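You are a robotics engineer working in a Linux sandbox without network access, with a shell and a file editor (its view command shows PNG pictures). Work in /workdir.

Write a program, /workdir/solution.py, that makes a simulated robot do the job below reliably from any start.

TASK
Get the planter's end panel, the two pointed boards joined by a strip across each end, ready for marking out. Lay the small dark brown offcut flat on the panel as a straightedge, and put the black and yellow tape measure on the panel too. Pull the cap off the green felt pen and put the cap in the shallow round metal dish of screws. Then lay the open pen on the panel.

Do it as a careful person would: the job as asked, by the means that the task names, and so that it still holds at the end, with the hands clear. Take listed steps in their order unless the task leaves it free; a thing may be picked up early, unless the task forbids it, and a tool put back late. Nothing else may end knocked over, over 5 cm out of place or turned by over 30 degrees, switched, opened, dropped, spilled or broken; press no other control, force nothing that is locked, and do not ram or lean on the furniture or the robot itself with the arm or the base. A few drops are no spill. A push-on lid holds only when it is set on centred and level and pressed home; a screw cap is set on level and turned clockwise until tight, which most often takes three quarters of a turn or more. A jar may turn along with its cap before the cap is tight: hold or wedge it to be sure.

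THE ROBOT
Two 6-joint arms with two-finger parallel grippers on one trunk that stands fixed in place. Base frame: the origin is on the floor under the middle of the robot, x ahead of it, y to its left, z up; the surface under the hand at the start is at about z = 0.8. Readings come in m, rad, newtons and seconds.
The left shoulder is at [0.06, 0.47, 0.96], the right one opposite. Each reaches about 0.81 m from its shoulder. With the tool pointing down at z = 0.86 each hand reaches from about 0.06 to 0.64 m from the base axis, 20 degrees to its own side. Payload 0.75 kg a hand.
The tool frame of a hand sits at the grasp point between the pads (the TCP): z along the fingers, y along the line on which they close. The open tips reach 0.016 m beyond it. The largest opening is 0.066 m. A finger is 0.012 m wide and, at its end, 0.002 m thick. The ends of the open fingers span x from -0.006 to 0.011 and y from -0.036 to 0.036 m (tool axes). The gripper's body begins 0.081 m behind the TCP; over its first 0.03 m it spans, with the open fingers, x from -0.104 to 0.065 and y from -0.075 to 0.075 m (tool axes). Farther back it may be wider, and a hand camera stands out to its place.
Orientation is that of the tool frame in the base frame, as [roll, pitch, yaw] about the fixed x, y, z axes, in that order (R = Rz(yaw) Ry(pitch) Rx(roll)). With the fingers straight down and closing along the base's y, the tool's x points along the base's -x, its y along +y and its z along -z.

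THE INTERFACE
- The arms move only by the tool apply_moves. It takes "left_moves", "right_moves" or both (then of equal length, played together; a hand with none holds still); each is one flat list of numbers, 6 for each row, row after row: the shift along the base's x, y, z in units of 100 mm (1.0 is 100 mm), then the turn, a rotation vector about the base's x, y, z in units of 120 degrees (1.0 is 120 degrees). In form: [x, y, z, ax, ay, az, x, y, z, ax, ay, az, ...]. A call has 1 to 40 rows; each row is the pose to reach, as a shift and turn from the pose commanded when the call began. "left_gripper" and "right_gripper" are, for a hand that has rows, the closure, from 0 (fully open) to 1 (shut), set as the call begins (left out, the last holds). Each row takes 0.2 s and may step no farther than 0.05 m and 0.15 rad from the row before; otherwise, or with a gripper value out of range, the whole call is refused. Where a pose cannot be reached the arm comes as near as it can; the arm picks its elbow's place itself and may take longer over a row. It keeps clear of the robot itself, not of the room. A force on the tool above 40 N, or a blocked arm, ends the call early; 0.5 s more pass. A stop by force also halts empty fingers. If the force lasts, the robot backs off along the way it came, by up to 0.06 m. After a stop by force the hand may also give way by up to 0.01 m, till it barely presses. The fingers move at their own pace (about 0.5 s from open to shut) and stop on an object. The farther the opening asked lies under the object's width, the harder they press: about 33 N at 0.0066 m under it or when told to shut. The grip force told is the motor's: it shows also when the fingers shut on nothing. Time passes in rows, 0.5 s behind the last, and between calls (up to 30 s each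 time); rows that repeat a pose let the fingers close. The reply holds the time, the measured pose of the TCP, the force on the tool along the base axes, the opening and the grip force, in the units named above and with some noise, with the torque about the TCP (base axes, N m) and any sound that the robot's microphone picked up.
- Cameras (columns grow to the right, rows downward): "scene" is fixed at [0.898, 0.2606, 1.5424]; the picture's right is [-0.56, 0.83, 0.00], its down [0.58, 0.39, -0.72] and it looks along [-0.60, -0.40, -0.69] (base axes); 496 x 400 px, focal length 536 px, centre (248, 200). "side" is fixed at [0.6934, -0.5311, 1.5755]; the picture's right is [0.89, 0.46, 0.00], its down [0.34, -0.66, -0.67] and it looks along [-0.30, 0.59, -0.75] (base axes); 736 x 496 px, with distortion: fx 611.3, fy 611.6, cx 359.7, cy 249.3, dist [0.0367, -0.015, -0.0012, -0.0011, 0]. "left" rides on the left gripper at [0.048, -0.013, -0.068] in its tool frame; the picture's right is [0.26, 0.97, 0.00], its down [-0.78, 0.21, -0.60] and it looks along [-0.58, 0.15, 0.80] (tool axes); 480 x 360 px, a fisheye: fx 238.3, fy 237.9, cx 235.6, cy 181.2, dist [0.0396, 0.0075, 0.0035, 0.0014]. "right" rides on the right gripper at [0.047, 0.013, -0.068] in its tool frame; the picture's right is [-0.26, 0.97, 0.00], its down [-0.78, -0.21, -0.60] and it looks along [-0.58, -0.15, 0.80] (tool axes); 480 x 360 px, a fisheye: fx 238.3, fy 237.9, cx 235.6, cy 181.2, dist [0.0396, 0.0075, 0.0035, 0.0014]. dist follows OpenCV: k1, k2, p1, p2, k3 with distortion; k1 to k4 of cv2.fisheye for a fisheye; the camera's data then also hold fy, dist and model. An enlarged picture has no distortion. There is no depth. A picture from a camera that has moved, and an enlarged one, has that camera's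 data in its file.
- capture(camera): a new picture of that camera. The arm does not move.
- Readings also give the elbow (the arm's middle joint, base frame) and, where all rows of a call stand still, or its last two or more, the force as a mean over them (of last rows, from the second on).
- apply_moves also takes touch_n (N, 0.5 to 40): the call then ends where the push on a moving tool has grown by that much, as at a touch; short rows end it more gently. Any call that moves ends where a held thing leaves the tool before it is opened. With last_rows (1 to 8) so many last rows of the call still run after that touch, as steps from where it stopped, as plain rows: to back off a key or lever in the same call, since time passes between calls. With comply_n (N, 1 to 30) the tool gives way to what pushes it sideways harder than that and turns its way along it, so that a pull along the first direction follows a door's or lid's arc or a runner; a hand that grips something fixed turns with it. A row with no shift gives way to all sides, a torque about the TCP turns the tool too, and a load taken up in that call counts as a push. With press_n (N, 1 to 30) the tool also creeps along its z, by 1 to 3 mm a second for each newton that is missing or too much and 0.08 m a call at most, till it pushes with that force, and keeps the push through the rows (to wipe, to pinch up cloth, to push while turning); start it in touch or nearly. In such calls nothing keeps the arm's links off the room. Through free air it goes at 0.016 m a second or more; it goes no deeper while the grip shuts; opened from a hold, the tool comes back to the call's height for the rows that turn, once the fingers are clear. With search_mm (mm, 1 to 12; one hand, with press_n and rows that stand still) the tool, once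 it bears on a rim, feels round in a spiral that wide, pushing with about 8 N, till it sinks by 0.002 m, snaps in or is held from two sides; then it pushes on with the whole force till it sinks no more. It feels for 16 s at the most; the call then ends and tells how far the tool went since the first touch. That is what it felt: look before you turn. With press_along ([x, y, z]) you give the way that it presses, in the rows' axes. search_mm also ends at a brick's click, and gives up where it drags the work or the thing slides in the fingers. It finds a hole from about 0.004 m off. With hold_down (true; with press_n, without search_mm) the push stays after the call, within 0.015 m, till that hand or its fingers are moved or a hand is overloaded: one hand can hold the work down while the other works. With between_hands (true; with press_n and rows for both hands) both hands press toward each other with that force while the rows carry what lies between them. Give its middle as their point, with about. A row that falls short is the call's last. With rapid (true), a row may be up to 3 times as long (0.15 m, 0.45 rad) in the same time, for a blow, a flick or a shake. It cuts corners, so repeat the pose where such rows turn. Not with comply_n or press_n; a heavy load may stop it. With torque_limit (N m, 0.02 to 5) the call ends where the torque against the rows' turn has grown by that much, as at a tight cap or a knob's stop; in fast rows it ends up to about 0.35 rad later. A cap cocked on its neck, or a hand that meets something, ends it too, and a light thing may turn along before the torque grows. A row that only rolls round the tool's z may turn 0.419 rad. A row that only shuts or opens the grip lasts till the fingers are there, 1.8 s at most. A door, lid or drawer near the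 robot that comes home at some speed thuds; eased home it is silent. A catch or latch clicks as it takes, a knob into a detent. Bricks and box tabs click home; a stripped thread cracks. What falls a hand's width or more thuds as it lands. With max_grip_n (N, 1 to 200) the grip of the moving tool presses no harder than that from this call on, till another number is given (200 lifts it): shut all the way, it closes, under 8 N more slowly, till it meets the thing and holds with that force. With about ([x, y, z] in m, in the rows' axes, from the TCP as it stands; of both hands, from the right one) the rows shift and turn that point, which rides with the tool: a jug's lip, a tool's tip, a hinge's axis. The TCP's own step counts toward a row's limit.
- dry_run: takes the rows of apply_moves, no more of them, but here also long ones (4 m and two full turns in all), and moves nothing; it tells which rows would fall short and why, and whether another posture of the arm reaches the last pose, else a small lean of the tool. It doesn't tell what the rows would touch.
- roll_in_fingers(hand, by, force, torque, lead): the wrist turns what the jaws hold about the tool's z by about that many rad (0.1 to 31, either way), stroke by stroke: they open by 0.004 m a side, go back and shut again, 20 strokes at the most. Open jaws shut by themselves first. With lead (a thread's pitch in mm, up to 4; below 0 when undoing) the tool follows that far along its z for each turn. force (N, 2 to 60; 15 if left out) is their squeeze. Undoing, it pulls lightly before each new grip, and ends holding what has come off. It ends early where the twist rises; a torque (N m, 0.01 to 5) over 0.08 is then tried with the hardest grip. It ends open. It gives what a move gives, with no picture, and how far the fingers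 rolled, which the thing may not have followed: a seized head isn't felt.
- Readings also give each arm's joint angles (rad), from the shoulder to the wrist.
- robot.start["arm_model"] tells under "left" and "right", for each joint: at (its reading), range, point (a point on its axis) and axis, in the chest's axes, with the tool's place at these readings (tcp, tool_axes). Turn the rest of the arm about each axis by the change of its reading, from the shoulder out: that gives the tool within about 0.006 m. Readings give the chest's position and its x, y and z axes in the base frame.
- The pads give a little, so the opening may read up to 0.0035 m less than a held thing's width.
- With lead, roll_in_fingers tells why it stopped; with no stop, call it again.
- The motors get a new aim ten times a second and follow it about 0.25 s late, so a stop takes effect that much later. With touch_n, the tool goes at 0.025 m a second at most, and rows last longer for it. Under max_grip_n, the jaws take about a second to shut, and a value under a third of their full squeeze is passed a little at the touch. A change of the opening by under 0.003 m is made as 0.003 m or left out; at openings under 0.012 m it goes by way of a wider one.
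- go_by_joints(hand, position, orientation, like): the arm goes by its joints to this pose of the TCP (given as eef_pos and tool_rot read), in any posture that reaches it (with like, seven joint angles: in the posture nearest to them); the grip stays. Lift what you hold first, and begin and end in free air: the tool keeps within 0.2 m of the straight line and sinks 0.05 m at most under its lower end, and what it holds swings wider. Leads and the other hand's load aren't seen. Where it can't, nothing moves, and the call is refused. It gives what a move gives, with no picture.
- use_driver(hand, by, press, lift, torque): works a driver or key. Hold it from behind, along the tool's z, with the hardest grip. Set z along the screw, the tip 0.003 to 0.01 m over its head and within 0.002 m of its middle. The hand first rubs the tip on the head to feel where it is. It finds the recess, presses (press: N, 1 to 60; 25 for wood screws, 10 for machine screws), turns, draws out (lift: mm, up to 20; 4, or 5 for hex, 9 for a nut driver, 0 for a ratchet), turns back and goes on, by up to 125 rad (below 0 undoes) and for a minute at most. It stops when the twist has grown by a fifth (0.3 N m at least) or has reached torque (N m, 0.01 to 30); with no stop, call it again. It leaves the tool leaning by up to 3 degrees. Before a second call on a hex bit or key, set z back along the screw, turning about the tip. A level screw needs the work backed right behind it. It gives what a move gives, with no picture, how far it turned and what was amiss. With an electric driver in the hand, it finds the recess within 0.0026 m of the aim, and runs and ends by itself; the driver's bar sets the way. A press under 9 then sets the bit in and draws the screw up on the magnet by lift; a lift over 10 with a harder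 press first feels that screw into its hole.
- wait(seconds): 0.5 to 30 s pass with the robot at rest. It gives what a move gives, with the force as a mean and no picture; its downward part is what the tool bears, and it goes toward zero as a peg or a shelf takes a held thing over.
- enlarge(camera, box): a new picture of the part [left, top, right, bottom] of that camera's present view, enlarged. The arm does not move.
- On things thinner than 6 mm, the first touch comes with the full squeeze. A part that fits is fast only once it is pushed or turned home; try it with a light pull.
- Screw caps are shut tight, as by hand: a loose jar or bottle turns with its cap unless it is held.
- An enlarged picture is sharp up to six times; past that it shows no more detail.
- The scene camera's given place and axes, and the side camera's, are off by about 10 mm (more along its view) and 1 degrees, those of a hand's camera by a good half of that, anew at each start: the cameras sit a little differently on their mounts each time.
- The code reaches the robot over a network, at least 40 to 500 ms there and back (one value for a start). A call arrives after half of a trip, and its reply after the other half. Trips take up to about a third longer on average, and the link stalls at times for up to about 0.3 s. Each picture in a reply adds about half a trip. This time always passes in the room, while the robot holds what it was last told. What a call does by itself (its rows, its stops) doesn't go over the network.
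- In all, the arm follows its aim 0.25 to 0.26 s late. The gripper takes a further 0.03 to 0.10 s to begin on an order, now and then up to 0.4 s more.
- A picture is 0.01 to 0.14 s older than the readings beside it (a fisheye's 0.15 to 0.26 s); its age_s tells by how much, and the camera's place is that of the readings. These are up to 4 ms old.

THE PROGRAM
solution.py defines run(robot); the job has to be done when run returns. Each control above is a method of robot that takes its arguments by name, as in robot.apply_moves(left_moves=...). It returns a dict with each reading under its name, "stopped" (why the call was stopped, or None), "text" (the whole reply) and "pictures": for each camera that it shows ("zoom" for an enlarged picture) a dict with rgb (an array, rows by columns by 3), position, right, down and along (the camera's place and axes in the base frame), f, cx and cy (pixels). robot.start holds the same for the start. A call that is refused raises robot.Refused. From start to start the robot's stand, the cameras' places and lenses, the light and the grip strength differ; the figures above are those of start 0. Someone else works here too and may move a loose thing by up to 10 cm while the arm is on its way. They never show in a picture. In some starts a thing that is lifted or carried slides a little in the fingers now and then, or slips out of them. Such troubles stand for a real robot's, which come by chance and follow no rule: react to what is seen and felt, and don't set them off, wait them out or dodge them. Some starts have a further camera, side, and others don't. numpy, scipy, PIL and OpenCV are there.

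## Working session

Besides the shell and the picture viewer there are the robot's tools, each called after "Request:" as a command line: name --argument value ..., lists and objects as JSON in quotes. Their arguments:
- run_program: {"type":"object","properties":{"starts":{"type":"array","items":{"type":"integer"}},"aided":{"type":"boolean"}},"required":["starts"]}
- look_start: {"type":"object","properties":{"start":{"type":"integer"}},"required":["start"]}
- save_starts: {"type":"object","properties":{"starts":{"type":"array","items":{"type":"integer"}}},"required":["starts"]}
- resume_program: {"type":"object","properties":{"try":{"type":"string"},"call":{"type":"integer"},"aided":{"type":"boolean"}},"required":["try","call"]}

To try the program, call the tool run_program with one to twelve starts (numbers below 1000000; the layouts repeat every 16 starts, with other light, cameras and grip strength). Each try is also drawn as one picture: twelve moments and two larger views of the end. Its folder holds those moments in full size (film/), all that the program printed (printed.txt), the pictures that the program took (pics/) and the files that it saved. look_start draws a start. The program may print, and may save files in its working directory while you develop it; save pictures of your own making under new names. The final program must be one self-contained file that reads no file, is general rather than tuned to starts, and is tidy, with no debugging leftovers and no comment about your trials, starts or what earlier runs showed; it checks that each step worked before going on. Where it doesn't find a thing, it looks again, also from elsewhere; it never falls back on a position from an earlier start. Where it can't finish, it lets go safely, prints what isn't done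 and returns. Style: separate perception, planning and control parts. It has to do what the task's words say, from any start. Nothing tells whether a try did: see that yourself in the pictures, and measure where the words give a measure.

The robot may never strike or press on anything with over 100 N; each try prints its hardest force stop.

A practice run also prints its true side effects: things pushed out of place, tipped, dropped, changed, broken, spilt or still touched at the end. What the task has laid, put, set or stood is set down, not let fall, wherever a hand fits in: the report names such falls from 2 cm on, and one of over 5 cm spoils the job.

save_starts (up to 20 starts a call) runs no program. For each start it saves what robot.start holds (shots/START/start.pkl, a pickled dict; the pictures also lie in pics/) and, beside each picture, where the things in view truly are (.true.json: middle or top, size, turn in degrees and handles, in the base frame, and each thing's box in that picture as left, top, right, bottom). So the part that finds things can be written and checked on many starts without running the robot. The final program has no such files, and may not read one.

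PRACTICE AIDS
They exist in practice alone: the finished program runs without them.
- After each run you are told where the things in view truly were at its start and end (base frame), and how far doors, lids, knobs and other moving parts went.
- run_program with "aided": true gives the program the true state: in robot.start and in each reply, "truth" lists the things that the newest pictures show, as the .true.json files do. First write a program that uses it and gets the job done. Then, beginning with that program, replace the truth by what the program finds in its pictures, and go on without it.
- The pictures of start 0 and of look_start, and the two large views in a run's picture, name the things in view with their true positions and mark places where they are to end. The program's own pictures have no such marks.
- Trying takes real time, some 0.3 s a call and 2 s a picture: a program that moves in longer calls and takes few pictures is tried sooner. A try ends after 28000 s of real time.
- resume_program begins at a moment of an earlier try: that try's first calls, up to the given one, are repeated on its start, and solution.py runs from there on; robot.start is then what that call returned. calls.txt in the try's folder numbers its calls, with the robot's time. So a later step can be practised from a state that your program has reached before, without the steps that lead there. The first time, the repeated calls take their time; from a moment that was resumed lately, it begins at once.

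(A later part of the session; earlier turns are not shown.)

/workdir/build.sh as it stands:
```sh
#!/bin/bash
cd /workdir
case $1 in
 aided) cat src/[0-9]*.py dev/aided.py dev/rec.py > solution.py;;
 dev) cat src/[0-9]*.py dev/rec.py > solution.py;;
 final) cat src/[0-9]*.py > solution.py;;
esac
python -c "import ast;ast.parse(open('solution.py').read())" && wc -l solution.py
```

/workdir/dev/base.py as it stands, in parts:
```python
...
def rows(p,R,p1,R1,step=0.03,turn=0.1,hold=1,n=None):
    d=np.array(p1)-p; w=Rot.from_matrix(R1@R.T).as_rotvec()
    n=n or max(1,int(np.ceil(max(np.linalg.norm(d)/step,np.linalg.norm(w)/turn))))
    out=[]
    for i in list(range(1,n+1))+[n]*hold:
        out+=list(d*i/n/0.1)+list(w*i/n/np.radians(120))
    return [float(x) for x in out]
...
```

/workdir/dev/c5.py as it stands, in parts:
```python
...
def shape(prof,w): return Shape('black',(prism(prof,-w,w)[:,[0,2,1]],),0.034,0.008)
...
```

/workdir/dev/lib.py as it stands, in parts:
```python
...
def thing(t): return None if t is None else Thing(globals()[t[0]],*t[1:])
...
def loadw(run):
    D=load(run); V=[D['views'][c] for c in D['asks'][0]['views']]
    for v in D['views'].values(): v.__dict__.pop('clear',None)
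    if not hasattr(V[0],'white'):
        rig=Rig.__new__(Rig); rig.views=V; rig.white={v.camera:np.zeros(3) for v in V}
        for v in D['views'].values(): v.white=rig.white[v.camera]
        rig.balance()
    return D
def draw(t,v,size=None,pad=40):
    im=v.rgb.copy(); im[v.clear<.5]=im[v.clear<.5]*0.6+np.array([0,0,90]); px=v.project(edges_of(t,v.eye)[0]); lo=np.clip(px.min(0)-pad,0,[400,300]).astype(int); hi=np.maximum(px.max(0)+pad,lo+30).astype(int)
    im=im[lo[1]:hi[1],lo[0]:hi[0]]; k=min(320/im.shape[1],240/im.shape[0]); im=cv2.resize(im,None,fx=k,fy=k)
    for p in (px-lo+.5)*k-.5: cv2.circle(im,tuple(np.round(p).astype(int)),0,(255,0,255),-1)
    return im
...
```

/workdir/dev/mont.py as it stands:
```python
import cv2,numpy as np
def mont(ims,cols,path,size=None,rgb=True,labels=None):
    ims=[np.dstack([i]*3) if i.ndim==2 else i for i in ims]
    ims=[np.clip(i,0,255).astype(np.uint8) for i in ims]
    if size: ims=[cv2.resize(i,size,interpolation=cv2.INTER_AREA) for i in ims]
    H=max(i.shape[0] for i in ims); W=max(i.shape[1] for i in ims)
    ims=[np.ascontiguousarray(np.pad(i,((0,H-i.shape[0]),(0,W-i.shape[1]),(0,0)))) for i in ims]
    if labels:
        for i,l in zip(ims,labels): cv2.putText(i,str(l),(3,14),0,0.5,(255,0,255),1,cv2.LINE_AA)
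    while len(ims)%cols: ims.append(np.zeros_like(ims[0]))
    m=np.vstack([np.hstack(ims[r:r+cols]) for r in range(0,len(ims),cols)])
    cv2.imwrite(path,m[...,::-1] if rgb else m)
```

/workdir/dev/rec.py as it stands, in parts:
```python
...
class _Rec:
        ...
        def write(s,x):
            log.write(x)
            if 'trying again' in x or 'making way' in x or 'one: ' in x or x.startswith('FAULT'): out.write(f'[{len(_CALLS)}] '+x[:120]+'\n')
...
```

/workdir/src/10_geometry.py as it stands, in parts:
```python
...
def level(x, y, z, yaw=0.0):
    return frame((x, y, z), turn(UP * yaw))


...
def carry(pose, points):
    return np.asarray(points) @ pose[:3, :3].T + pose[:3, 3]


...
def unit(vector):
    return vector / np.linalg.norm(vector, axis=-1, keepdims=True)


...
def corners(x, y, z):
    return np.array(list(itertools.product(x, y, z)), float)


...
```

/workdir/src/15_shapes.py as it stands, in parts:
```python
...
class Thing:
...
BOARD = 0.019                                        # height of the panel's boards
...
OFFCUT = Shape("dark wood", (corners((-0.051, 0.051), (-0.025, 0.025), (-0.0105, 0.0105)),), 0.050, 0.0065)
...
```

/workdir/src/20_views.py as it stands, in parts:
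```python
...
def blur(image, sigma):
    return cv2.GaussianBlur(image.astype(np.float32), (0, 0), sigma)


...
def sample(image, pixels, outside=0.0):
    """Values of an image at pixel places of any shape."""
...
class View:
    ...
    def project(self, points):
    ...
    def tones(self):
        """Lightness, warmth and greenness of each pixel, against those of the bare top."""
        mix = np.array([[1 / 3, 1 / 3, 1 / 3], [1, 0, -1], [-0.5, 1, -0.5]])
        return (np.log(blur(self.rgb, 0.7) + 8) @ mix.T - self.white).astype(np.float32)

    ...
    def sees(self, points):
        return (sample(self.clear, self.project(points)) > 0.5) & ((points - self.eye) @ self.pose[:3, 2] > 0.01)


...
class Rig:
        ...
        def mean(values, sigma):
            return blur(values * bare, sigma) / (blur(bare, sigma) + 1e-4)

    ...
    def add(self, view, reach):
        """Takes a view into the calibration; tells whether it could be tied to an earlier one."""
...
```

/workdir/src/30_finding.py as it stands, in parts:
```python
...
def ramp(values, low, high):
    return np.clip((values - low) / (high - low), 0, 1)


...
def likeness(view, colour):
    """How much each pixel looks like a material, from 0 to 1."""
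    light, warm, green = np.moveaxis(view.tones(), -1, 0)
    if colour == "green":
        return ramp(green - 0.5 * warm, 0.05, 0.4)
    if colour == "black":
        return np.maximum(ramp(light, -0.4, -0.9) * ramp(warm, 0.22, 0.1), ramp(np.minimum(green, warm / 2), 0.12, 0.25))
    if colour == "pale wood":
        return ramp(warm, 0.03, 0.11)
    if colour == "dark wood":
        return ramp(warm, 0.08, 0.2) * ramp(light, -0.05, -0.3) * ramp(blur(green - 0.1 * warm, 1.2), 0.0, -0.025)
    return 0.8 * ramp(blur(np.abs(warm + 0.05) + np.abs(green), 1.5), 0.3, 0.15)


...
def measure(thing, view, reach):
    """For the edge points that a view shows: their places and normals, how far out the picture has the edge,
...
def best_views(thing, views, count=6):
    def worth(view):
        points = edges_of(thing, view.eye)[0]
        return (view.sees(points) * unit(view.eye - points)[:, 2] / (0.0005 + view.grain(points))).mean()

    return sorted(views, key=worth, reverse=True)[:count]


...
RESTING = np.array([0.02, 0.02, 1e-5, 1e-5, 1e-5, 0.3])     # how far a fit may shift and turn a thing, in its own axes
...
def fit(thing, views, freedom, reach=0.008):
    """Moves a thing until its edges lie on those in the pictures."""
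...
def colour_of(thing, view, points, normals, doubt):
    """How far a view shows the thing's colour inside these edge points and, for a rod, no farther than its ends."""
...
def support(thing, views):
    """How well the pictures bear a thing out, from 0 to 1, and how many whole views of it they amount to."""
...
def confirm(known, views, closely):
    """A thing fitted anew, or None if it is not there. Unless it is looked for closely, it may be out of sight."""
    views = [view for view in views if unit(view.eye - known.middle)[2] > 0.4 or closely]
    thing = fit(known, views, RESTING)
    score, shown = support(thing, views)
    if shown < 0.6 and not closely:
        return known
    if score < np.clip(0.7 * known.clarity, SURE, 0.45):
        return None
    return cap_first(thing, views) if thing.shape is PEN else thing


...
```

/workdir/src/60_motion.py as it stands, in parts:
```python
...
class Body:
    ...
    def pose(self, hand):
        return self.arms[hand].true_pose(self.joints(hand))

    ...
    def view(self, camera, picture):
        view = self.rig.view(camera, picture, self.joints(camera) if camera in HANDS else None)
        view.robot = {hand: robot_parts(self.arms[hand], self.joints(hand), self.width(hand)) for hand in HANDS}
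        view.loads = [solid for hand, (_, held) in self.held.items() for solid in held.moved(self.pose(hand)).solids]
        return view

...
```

```bash
cd /workdir; cat dev/lib.py; ls runs/010_start2 runs/010_start2/pics | head -40
```

```text
import sys,pickle,time,glob,json
sys.path.insert(0,'/workdir/dev')
for _f in sorted(glob.glob('/workdir/src/[0-9]*.py')): exec(compile(open(_f).read(),_f,'exec'))
from mont import mont
np.set_printoptions(suppress=True,linewidth=200,precision=1)
def undict(d):
    v=View.__new__(View); v.__dict__.update(d); return v
def load(run):
    D=pickle.load(open(f'/workdir/runs/{run}/rec.pkl','rb')); D['views']={k:undict(v) for k,v in D['views'].items()}; return D
def thing(t): return None if t is None else Thing(globals()[t[0]],*t[1:])
_s=open('/workdir/dev/aided.py').read(); exec(_s[:_s.index('def find(')])
def tstr(t): return 'None' if t is None else f'{[k for k,v in globals().items() if v is t.shape][0]} {(t.middle*1000).round(1)} {np.degrees(heading(t.pose[:3,0])):.1f}'+(f' tilt {np.degrees(np.arccos(min(1,t.pose[2,2]))):.0f}' if t.pose[2,2]<0.9995 else '')
def loadw(run):
    D=load(run); V=[D['views'][c] for c in D['asks'][0]['views']]
    for v in D['views'].values(): v.__dict__.pop('clear',None)
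    if not hasattr(V[0],'white'):
        rig=Rig.__new__(Rig); rig.views=V; rig.white={v.camera:np.zeros(3) for v in V}
        for v in D['views'].values(): v.white=rig.white[v.camera]
        rig.balance()
    return D
def draw(t,v,size=None,pad=40):
    im=v.rgb.copy(); im[v.clear<.5]=im[v.clear<.5]*0.6+np.array([0,0,90]); px=v.project(edges_of(t,v.eye)[0]); lo=np.clip(px.min(0)-pad,0,[400,300]).astype(int); hi=np.maximum(px.max(0)+pad,lo+30).astype(int)
    im=im[lo[1]:hi[1],lo[0]:hi[0]]; k=min(320/im.shape[1],240/im.shape[0]); im=cv2.resize(im,None,fx=k,fy=k)
    for p in (px-lo+.5)*k-.5: cv2.circle(im,tuple(np.round(p).astype(int)),0,(255,0,255),-1)
    return im
RUNS=['008_start0']+[f'009_start{s}' for s in (1,2,3,4,6,7,9)]
truth_of=_truth; true_thing=_true
from scipy import optimize
TAPE_STANDING,TAPE_LYING,TAPE_LYING2=TAPES
runs/010_start2:
calls.txt
film
film.png
log.txt
pics
printed.txt
rec.pkl
solution.py

runs/010_start2/pics:
000_left.json
000_left.png
000_right.json
000_right.png
000_scene.json
000_scene.png
000_side.json
000_side.png
004_scene.json
004_scene.png
005_side.json
005_side.png
010_left.json
010_left.png
014_left.json
014_left.png
018_left.json
018_left.png
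023_left.json
023_left.png
027_left.json
027_left.png
031_left.json
031_left.png
038_right.json
038_right.png
042_right.json
042_right.png
046_right.json
```

```bash
cd /workdir; cat dev/mont.py; cat > dev/f1.py <<'E'
from lib import *
D=loadw('010_start2')
ims=[]
for k in (32,39,46,66,97,105):
    a=D['asks'][k]; t=thing(a['args'][0]); 
    for c in a['views']:
        v=D['views'][c]
        s=support(t,[v]); m=measure(t,v,0.002)
        print(k,c,v.camera,'%.2f %.2f'%s, 'elev %.2f'%unit(v.eye-t.middle)[2], '' if m is None else 'col %.2f str %.2f'%(colour_of(t,v,m[0],m[1],m[4]),ramp(m[3],.4,.6).mean()))
        if m is not None:
            im=draw(t,v); cv2.putText(im,f'{k} {v.camera} {s[0]:.2f}',(3,15),0,.5,(255,255,0),1); ims.append(im)
mont(ims,'/workdir/pics/f1.png',4)
E
cd dev; python f1.py
```

```text
import cv2,numpy as np
def mont(ims,cols,path,size=None,rgb=True,labels=None):
    ims=[np.dstack([i]*3) if i.ndim==2 else i for i in ims]
    ims=[np.clip(i,0,255).astype(np.uint8) for i in ims]
    if size: ims=[cv2.resize(i,size,interpolation=cv2.INTER_AREA) for i in ims]
    H=max(i.shape[0] for i in ims); W=max(i.shape[1] for i in ims)
    ims=[np.ascontiguousarray(np.pad(i,((0,H-i.shape[0]),(0,W-i.shape[1]),(0,0)))) for i in ims]
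    if labels:
        for i,l in zip(ims,labels): cv2.putText(i,str(l),(3,14),0,0.5,(255,0,255),1,cv2.LINE_AA)
    while len(ims)%cols: ims.append(np.zeros_like(ims[0]))
    m=np.vstack([np.hstack(ims[r:r+cols]) for r in range(0,len(ims),cols)])
    cv2.imwrite(path,m[...,::-1] if rgb else m)
32 101 right 0.38 0.04 elev 0.34 col 0.51 str 0.88
32 102 scene 0.28 1.00 elev 0.78 col 0.37 str 0.97
32 103 side 0.29 1.00 elev 0.66 col 0.37 str 0.96
39 130 right 0.34 0.16 elev 0.66 col 0.55 str 1.00
39 131 scene 0.00 0.00 elev 0.78 
39 132 side 0.25 1.00 elev 0.66 col 0.30 str 0.97
46 159 right 0.46 0.72 elev 0.75 col 0.56 str 0.98
46 162 right 0.00 0.00 elev 0.54 
46 163 scene 0.00 0.00 elev 0.78 
46 164 side 0.13 1.00 elev 0.66 col 0.16 str 0.97
66 228 scene 0.25 1.00 elev 0.80 col 0.39 str 0.86
66 229 side 0.20 1.00 elev 0.65 col 0.25 str 0.96
97 317 left 0.00 0.00 elev 0.37 
97 320 left 0.00 0.00 elev 0.45 
97 321 scene 0.15 0.38 elev 0.80 col 0.36 str 0.56
97 322 side 0.00 0.00 elev 0.65 
105 335 scene 0.24 1.00 elev 0.80 col 0.38 str 0.82
105 336 side 0.27 1.00 elev 0.65 col 0.34 str 0.96
105 337 scene 0.19 0.85 elev 0.80 col 0.33 str 0.85
105 338 side 0.62 0.39 elev 0.65 col 0.87 str 0.87Traceback (most recent call last):
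  File "/workdir/dev/f1.py", line 12, in <module>
    mont(ims,'/workdir/pics/f1.png',4)
    ~~~~^^^^^^^^^^^^^^^^^^^^^^^^^^^^^^
  File "/workdir/dev/mont.py", line 10, in mont
    while len(ims)%cols: ims.append(np.zeros_like(ims[0]))
          ~~~~~~~~^~~~~
TypeError: unsupported operand type(s) for %: 'int' and 'str'
```

```bash
cd /workdir/dev; sed -i "s#mont(ims,'/workdir/pics/f1.png',4)#mont(ims,4,'/workdir/pics/f1.png')#" f1.py; python f1.py >/dev/null
```

```text
(no output)
```

View /workdir/pics/f1.png

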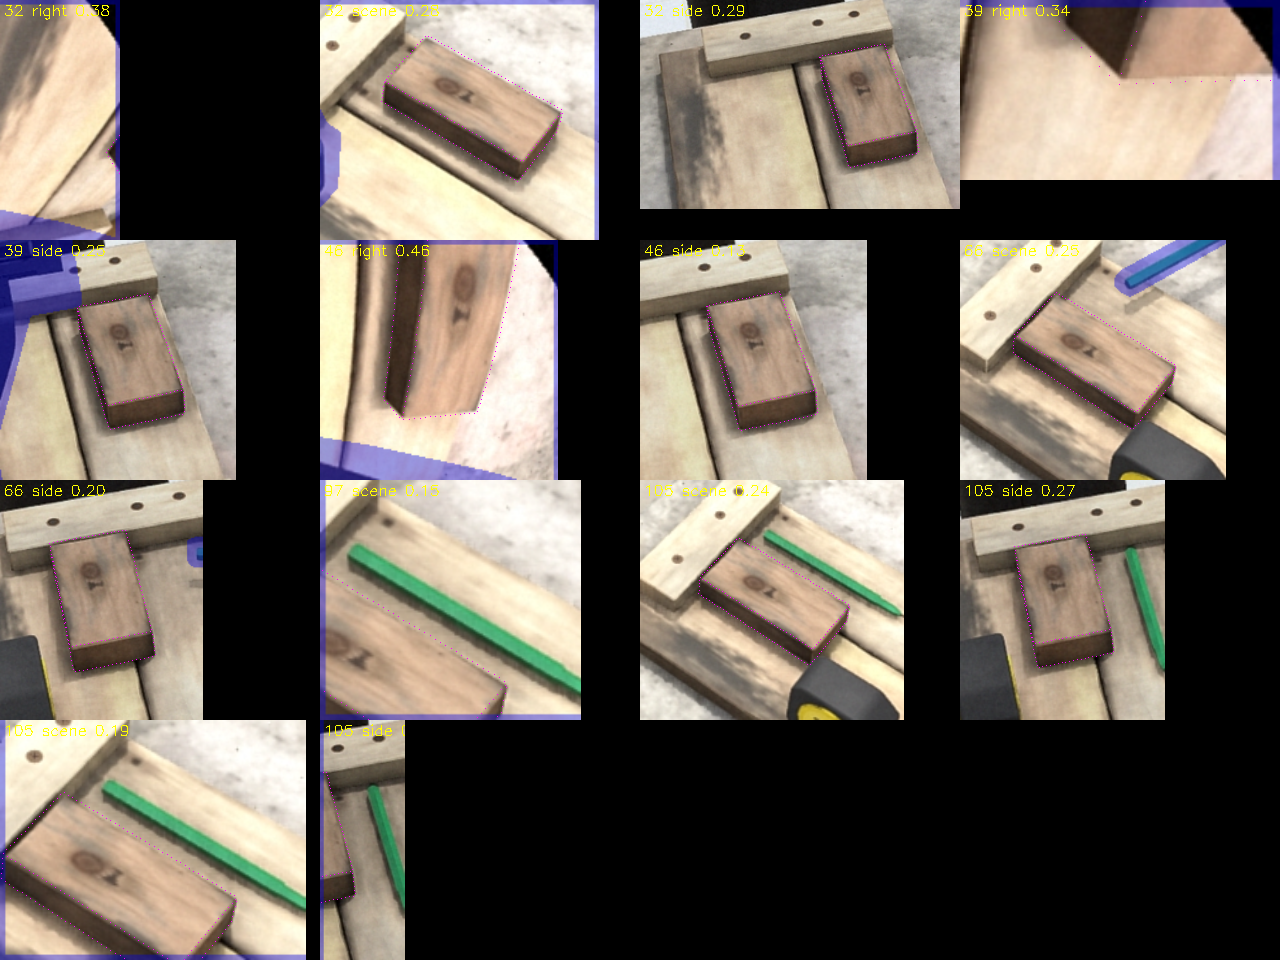

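```bash
cd /workdir/dev; cat > f2.py <<'E'
from lib import *
np.set_printoptions(precision=3)
for run in ['010_start2','010_start8','010_start10','010_start11','010_start12','010_start14']:
    D=loadw(run)
    fin=[a for a in D['asks'] if a['fn']=='find' and a['args'][0]=='offcut' and a['out'] is not None]
    panel=thing(D['asks'][0]['out'])
    seen=set(); rows={}
    for a in fin:
        t=thing(a['out'])
        if t.clarity<.5: continue
        for c in a['views']:
            if c in seen: continue
            seen.add(c); v=D['views'][c]
            P=carry(t.pose,corners(np.linspace(-.045,.045,20),np.linspace(-.02,.02,10),(0.0105,)))
            ok=v.sees(P)
            if ok.mean()<.8: continue
            T=sample(v.tones(),v.project(P[ok]))
            B=carry(panel.pose,corners(np.linspace(-.13,.05,20),np.linspace(-.06,.0,10),(BOARD,))); okb=v.sees(B)
            TB=np.median(sample(v.tones(),v.project(B[okb])),axis=0) if okb.mean()>.3 else np.full(3,np.nan)
            rows.setdefault((v.camera,v.rgb.shape[:2] in[(400,496),(496,736),(360,480)]),[]).append(np.r_[np.median(T,axis=0),np.median(T[:,2]-.1*T[:,1]),TB,TB[2]-.1*TB[1]])
    for k,r in sorted(rows.items()):
        r=np.array(r); print(run,k,len(r),'offcut',np.nanmedian(r,axis=0)[:4],'maxlight %.2f'%r[:,0].max(),'board',np.nanmedian(r,axis=0)[4:])
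    del D
E
python f2.py 2>/dev/null
```

```text
010_start2 ('left', True) 10 offcut [-0.465  0.258 -0.012 -0.037] maxlight -0.23 board [0.003 0.181 0.025 0.005]
010_start2 ('right', True) 7 offcut [-0.3    0.264 -0.011 -0.037] maxlight -0.18 board [-0.336  0.235  0.001 -0.023]
010_start2 ('scene', True) 6 offcut [-0.389  0.255 -0.012 -0.036] maxlight -0.22 board [-0.027  0.203  0.008 -0.012]
010_start2 ('side', False) 9 offcut [-0.428  0.267 -0.014 -0.04 ] maxlight -0.11 board [-0.13   0.235  0.007 -0.017]
010_start2 ('side', True) 1 offcut [-0.266  0.271 -0.005 -0.03 ] maxlight -0.27 board [ 0.085  0.224  0.011 -0.012]
010_start8 ('left', True) 7 offcut [-0.511  0.258 -0.009 -0.035] maxlight -0.17 board [ 0.043  0.203  0.017 -0.004]
010_start8 ('right', True) 2 offcut [-0.221  0.245 -0.011 -0.035] maxlight -0.18 board [ 0.062  0.194  0.014 -0.005]
010_start8 ('scene', True) 3 offcut [-0.602  0.259 -0.013 -0.038] maxlight -0.26 board [-0.03   0.208  0.012 -0.009]
010_start8 ('side', False) 2 offcut [-0.634  0.264 -0.014 -0.04 ] maxlight -0.57 board [-0.152  0.217  0.01  -0.012]
010_start8 ('side', True) 1 offcut [-0.242  0.256 -0.008 -0.032] maxlight -0.24 board [ 0.038  0.197  0.015 -0.005]
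010_start10 ('left', True) 4 offcut [-0.352  0.267 -0.01  -0.035] maxlight -0.24 board [-0.012  0.22   0.01  -0.013]
010_start10 ('right', True) 2 offcut [-0.216  0.251 -0.008 -0.032] maxlight -0.21 board [ 0.077  0.213  0.009 -0.012]
010_start10 ('scene', True) 2 offcut [-0.34   0.262 -0.013 -0.039] maxlight -0.23 board [ 0.002  0.217  0.005 -0.017]
010_start10 ('side', False) 1 offcut [-0.5    0.264 -0.016 -0.042] maxlight -0.50 board [-0.136  0.22   0.007 -0.015]
010_start10 ('side', True) 1 offcut [-0.273  0.264 -0.008 -0.033] maxlight -0.27 board [ 0.043  0.219  0.006 -0.016]
010_start11 ('left', True) 5 offcut [-0.809  0.273 -0.01  -0.036] maxlight -0.19 board [0.011 0.188 0.021 0.002]
010_start11 ('right', True) 2 offcut [-0.195  0.246 -0.01  -0.035] maxlight -0.18 board [0.07  0.149 0.022 0.007]
010_start11 ('scene', True) 2 offcut [-0.513  0.268 -0.01  -0.037] maxlight -0.22 board [-0.151  0.188  0.022  0.003]
010_start11 ('side', False) 1 offcut [-0.806  0.282 -0.013 -0.041] maxlight -0.81 board [-0.366  0.24   0.013 -0.011]
010_start11 ('side', True) 1 offcut [-0.224  0.257 -0.007 -0.033] maxlight -0.22 board [0.048 0.155 0.022 0.007]
010_start12 ('left', True) 4 offcut [-0.363  0.29  -0.011 -0.04 ] maxlight -0.23 board [0.033 0.045 0.058 0.056]
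010_start12 ('right', True) 4 offcut [-0.22   0.259 -0.014 -0.039] maxlight -0.19 board [0.02  0.152 0.029 0.014]
010_start12 ('scene', True) 2 offcut [-0.233  0.252 -0.012 -0.037] maxlight -0.22 board [-0.001  0.153  0.023  0.007]
010_start12 ('side', False) 1 offcut [-0.258  0.265 -0.011 -0.037] maxlight -0.26 board [-0.095  0.219  0.012 -0.01 ]
010_start12 ('side', True) 1 offcut [-0.228  0.257 -0.012 -0.038] maxlight -0.23 board [0.027 0.1   0.042 0.032]
010_start14 ('left', True) 5 offcut [-0.568  0.27  -0.012 -0.037] maxlight -0.20 board [-0.023  0.216  0.013 -0.008]
010_start14 ('right', True) 2 offcut [-0.277  0.258 -0.003 -0.028] maxlight -0.24 board [ 0.044  0.211  0.01  -0.011]
010_start14 ('scene', True) 2 offcut [-0.465  0.264 -0.01  -0.036] maxlight -0.23 board [-0.116  0.221  0.011 -0.012]
010_start14 ('side', False) 1 offcut [-0.708  0.268 -0.015 -0.041] maxlight -0.71 board [-0.307  0.232  0.011 -0.012]
010_start14 ('side', True) 1 offcut [-0.222  0.267 -0.002 -0.027] maxlight -0.22 board [0.067 0.15  0.041 0.026]
```

```bash
cd /workdir/dev; cat > f3.py <<'E'
from lib import *
np.set_printoptions(precision=3)
D=loadw('010_start2')
for k in (32,39,46,66,105):
    a=D['asks'][k]; t=thing(a['args'][0]); 
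    for c in a['views']:
        v=D['views'][c]; m=measure(t,v,0.002)
        if m is None: continue
        P=0.7*m[0]+0.3*m[0].mean(0); light,warm,green=np.moveaxis(v.tones(),-1,0)
        px=v.project(P)
        print(k,c,v.camera,v.rgb.shape,'white',v.white,[round(float(sample(x,px).mean()),2) for x in (light,ramp(warm,.08,.2),ramp(light,-.05,-.3),ramp(blur(green-.1*warm,1.2),0,-.025))],'mean rgb',v.rgb.mean().round(), 'p95',np.percentile(v.rgb,95))
E
python f3.py 2>/dev/null
```

```text
32 101 right (360, 480, 3) white [ 5.395  0.122 -0.001] [-0.75, 0.7, 0.89, 0.62] mean rgb 140.0 p95 236.0
32 102 scene (400, 496, 3) white [5.328 0.074 0.012] [-0.32, 0.99, 0.38, 1.0] mean rgb 164.0 p95 253.0
32 103 side (499, 736, 3) white [5.106 0.041 0.006] [-0.18, 0.99, 0.38, 0.98] mean rgb 136.0 p95 227.0
39 130 right (360, 480, 3) white [ 5.395  0.122 -0.001] [-0.46, 0.91, 0.58, 0.88] mean rgb 126.0 p95 237.0
39 132 side (499, 736, 3) white [5.106 0.041 0.006] [-0.17, 0.99, 0.32, 0.97] mean rgb 144.0 p95 225.0
46 159 right (360, 480, 3) white [ 5.395  0.122 -0.001] [-0.4, 0.99, 0.57, 1.0] mean rgb 157.0 p95 253.0
46 164 side (499, 736, 3) white [5.106 0.041 0.006] [-0.1, 0.98, 0.16, 0.99] mean rgb 162.0 p95 224.0
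66 228 scene (400, 496, 3) white [5.328 0.074 0.012] [-0.31, 0.99, 0.39, 1.0] mean rgb 177.0 p95 254.0
66 229 side (499, 736, 3) white [5.106 0.041 0.006] [-0.14, 0.99, 0.26, 0.98] mean rgb 123.0 p95 225.0
105 335 scene (400, 496, 3) white [5.328 0.074 0.012] [-0.31, 0.99, 0.38, 1.0] mean rgb 199.0 p95 254.0
105 336 side (499, 736, 3) white [5.106 0.041 0.006] [-0.16, 0.99, 0.35, 0.99] mean rgb 149.0 p95 226.0
105 337 scene (400, 496, 3) white [5.328 0.074 0.012] [-0.2, 0.99, 0.33, 0.99] mean rgb 196.0 p95 255.0
105 338 side (499, 736, 3) white [5.106 0.041 0.006] [-0.54, 1.0, 0.97, 0.9] mean rgb 137.0 p95 226.0
```

```bash
cd /workdir/dev; cat > f4.py <<'E'
from lib import *
import lib
np.set_printoptions(precision=2)
old=likeness
def variant(l0,l1,g0,g1):
    @lru_cache(maxsize=40)
    def lk(view,colour):
        if colour!='dark wood': return old(view,colour)
        light, warm, green = np.moveaxis(view.tones(), -1, 0)
        return ramp(warm, 0.08, 0.2) * ramp(light, l0, l1) * ramp(blur(green - 0.1 * warm, 1.2), g0, g1)
    return lk
VS={'old':(-.05,-.3,0,-.025),'a':(.1,-.15,-.008,-.028),'b':(.05,-.15,-.012,-.03),'c':(.1,-.1,-.015,-.03)}
rng=np.random.default_rng(0)
for run in ['010_start2','010_start8','010_start10','010_start11','010_start12','010_start14']:
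    D=loadw(run); panel=thing(D['asks'][0]['out'])
    asks=[a for a in D['asks'] if a['fn']=='confirm' and a['args'][0][0]=='OFFCUT']
    sur=[D['views'][c] for c in D['asks'][0]['views']]
    for name,p in VS.items():
        lib.likeness=variant(*p); S=[]
        for a in asks:
            t=thing(a['args'][0]); V=[D['views'][c] for c in a['views']]; V=[v for v in V if unit(v.eye-t.middle)[2]>.4]
            s,n=support(fit(t,V,RESTING),V)
            if n>=.6: S.append(s)
        F=[]; rng=np.random.default_rng(0)
        for i in range(40):
            t=Thing(OFFCUT,panel.pose@level(rng.uniform(-.17,.15),rng.uniform(-.07,.07),BOARD+OFFCUT.rest,rng.integers(2)*np.pi/2))
            V=sur[:2] if i%2 else best_views(t,sur); F.append(support(fit(t,V,RESTING),V)[0])
        print(run,name,'true',np.sort(S)[:7],'false',np.sort(F)[-3:])
    del D
E
python f4.py 2>&1 | tail -30
```

```text
010_start2 old true [0.01 0.05 0.22 0.25 0.25 0.3  0.32] false [0.03 0.03 0.04]
010_start2 a true [0.01 0.07 0.57 0.6  0.6  0.6  0.62] false [0.02 0.02 0.03]
010_start2 b true [0.   0.07 0.52 0.52 0.54 0.56 0.56] false [0.01 0.01 0.03]
010_start2 c true [0.   0.07 0.56 0.6  0.63 0.64 0.64] false [0.01 0.01 0.03]
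010_start8 old true [0.64 0.67 0.7  0.71 0.72 0.72 0.73] false [0.03 0.03 0.07]
010_start8 a true [0.76 0.78 0.8  0.8  0.81 0.82 0.82] false [0.02 0.02 0.05]
010_start8 b true [0.73 0.74 0.76 0.77 0.77 0.78 0.79] false [0.01 0.01 0.02]
010_start8 c true [0.71 0.72 0.73 0.75 0.76 0.77 0.78] false [0.01 0.01 0.01]
010_start10 old true [0.62 0.63 0.63 0.63 0.64 0.64 0.64] false [0.03 0.03 0.06]
010_start10 a true [0.74 0.75 0.76 0.77 0.77 0.78 0.78] false [0.05 0.05 0.05]
010_start10 b true [0.73 0.74 0.75 0.75 0.76 0.76 0.77] false [0.01 0.02 0.02]
010_start10 c true [0.72 0.73 0.75 0.75 0.75 0.76 0.77] false [0.01 0.02 0.02]
010_start11 old true [0.54 0.55 0.58 0.6  0.61 0.62 0.62] false [0.03 0.04 0.09]
010_start11 a true [0.67 0.67 0.68 0.72 0.73 0.74 0.75] false [0.03 0.03 0.07]
010_start11 b true [0.64 0.64 0.65 0.68 0.69 0.7  0.72] false [0.02 0.03 0.05]
010_start11 c true [0.62 0.63 0.63 0.66 0.67 0.68 0.7 ] false [0.02 0.03 0.03]
010_start12 old true [0.45 0.53 0.53 0.53 0.55 0.56 0.56] false [0.05 0.06 0.07]
010_start12 a true [0.61 0.68 0.68 0.7  0.71 0.71 0.73] false [0.04 0.05 0.05]
010_start12 b true [0.6  0.68 0.68 0.69 0.71 0.71 0.73] false [0.03 0.04 0.04]
010_start12 c true [0.6  0.67 0.68 0.69 0.7  0.71 0.73] false [0.03 0.03 0.04]
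010_start14 old true [0.54 0.59 0.62 0.63 0.64 0.64 0.66] false [0.03 0.04 0.04]
010_start14 a true [0.69 0.69 0.7  0.73 0.73 0.74 0.74] false [0.02 0.02 0.03]
010_start14 b true [0.61 0.63 0.63 0.66 0.66 0.67 0.69] false [0.01 0.01 0.01]
010_start14 c true [0.57 0.61 0.61 0.62 0.63 0.64 0.67] false [0.   0.01 0.01]
```

```bash
cd /workdir; python - <<'E'
p='src/30_finding.py'; s=open(p).read()
s=s.replace("ramp(light, -0.05, -0.3) * ramp(blur(green - 0.1 * warm, 1.2), 0.0, -0.025)","ramp(light, 0.1, -0.15) * ramp(blur(green - 0.1 * warm, 1.2), -0.008, -0.028)")
s=s.replace("if shown < 0.6 and not closely","if shown < 0.7 and not closely")
open(p,'w').write(s)
E
./build.sh dev; grep -n -E "lower|cap|CAP|screws|trying|!call" runs/010_start10/log.txt | cut -c1-190 | tail -32
```

```text
1767 solution.py
22:  [46] #2 find_screws  14 -> 907  0.0s
34:[59] lower left [551. 151. 820.] yaw -90 lean 40 miss [-0.6  0.7 -1.4] 0.2deg n=4 F=[6.9, -0.4, 5.7] w=0.0658 t=132.7
46:[79] lower left [501.  33. 841.] yaw -0 lean 41 miss [ 0.9 -1.1  2.1] 0.8deg n=8 F=[6.5, -9.9, 8.9] w=0.049 t=159.8
67:[109] lower right [ 492. -201.  835.] yaw -1 lean 40 miss [-0.7 -0.1 -1.1] 0.2deg n=6 F=[2.0, 3.6, 3.8] w=0.056 t=205.4
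71:  !call 114 stopped in row 5 (right hand): the held thing left the tool; the commanded pose is now the measured one stopped in row 5 (right hand): the held thing left the tool; the comman
72:the right hand was stopped: stopped in row 5 (right hand): the held thing left the tool; the commanded pose is now the measured one; trying again
89:[142] lower right [ 513. -193.  834.] yaw 6 lean 40 miss [-0.7 -0.5 -1.6] 0.2deg n=6 F=[-9.3, -9.5, 5.9] w=0.056 t=250.1
98:[160] lower right [580. -84. 852.] yaw 0 lean 40 miss [ 1.1  0.5 -1.2] 0.4deg n=8 F=[-3.0, -5.1, 8.5] w=0.0335 t=269.8
119:  [192] #54 find_screws  4 -> 907  0.0s
126:[200] lower left [309. 191. 814.] yaw 0 lean 32 miss [-0.7 -0.1 -2.8] 0.3deg n=5 F=[-0.2, -2.5, 3.6] w=0.032 t=336.3
142:  !call 224 None heard: pop
145:  [231] #63 confirm_held CAP 3 -> CAP [ 1.9 -0.7 10.7] yaw -179.9 pitch 31 c=0.00 d=1.9 s=0.95/0.6 0.2s
150:[237] lower left [525. 274. 830.] yaw -0 lean 31 miss [ 0.1 -0.4  0.6] 0.2deg n=6 F=[3.9, -3.5, 5.9] w=0.0092 t=398.6
157:  [250] #68 find cap 4 -> CAP [534.  273.8 809.2] yaw 0.8 pitch 0 c=0.84 s=0.84/4.0 0.4s
161:  [250] #73 confirm CAP 4 -> CAP [534.  273.8 809.2] yaw 0.8 pitch 0 c=0.84 d=0.0 s=0.84/4.0 0.0s
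171:[267] lower right [481. -39. 836.] yaw 0 lean 37 miss [1.2 0.2 0.3] 0.3deg n=8 F=[0.8, 0.2, 9.7] w=0.0067 t=441.5
183:  [280] #85 confirm CAP 4 -> None s=0.23/1.0 0.0s
184:  [280] #86 find cap 4 -> None s=0.23/1.0 0.3s
189:  [289] #88 find cap 4 -> CAP [534.  273.8 809.2] yaw 0.7 pitch 0 c=0.84 s=0.84/4.0 0.3s
196:  [297] #94 confirm CAP 4 -> CAP [534.1 273.9 809.2] yaw 1.0 pitch 0 c=0.84 d=0.3 s=0.82/3.9 0.0s
202:  [302] #100 confirm CAP 4 -> CAP [533.7 273.5 809.2] yaw 0.3 pitch 0 c=0.84 d=0.5 s=0.90/3.0 0.0s
```

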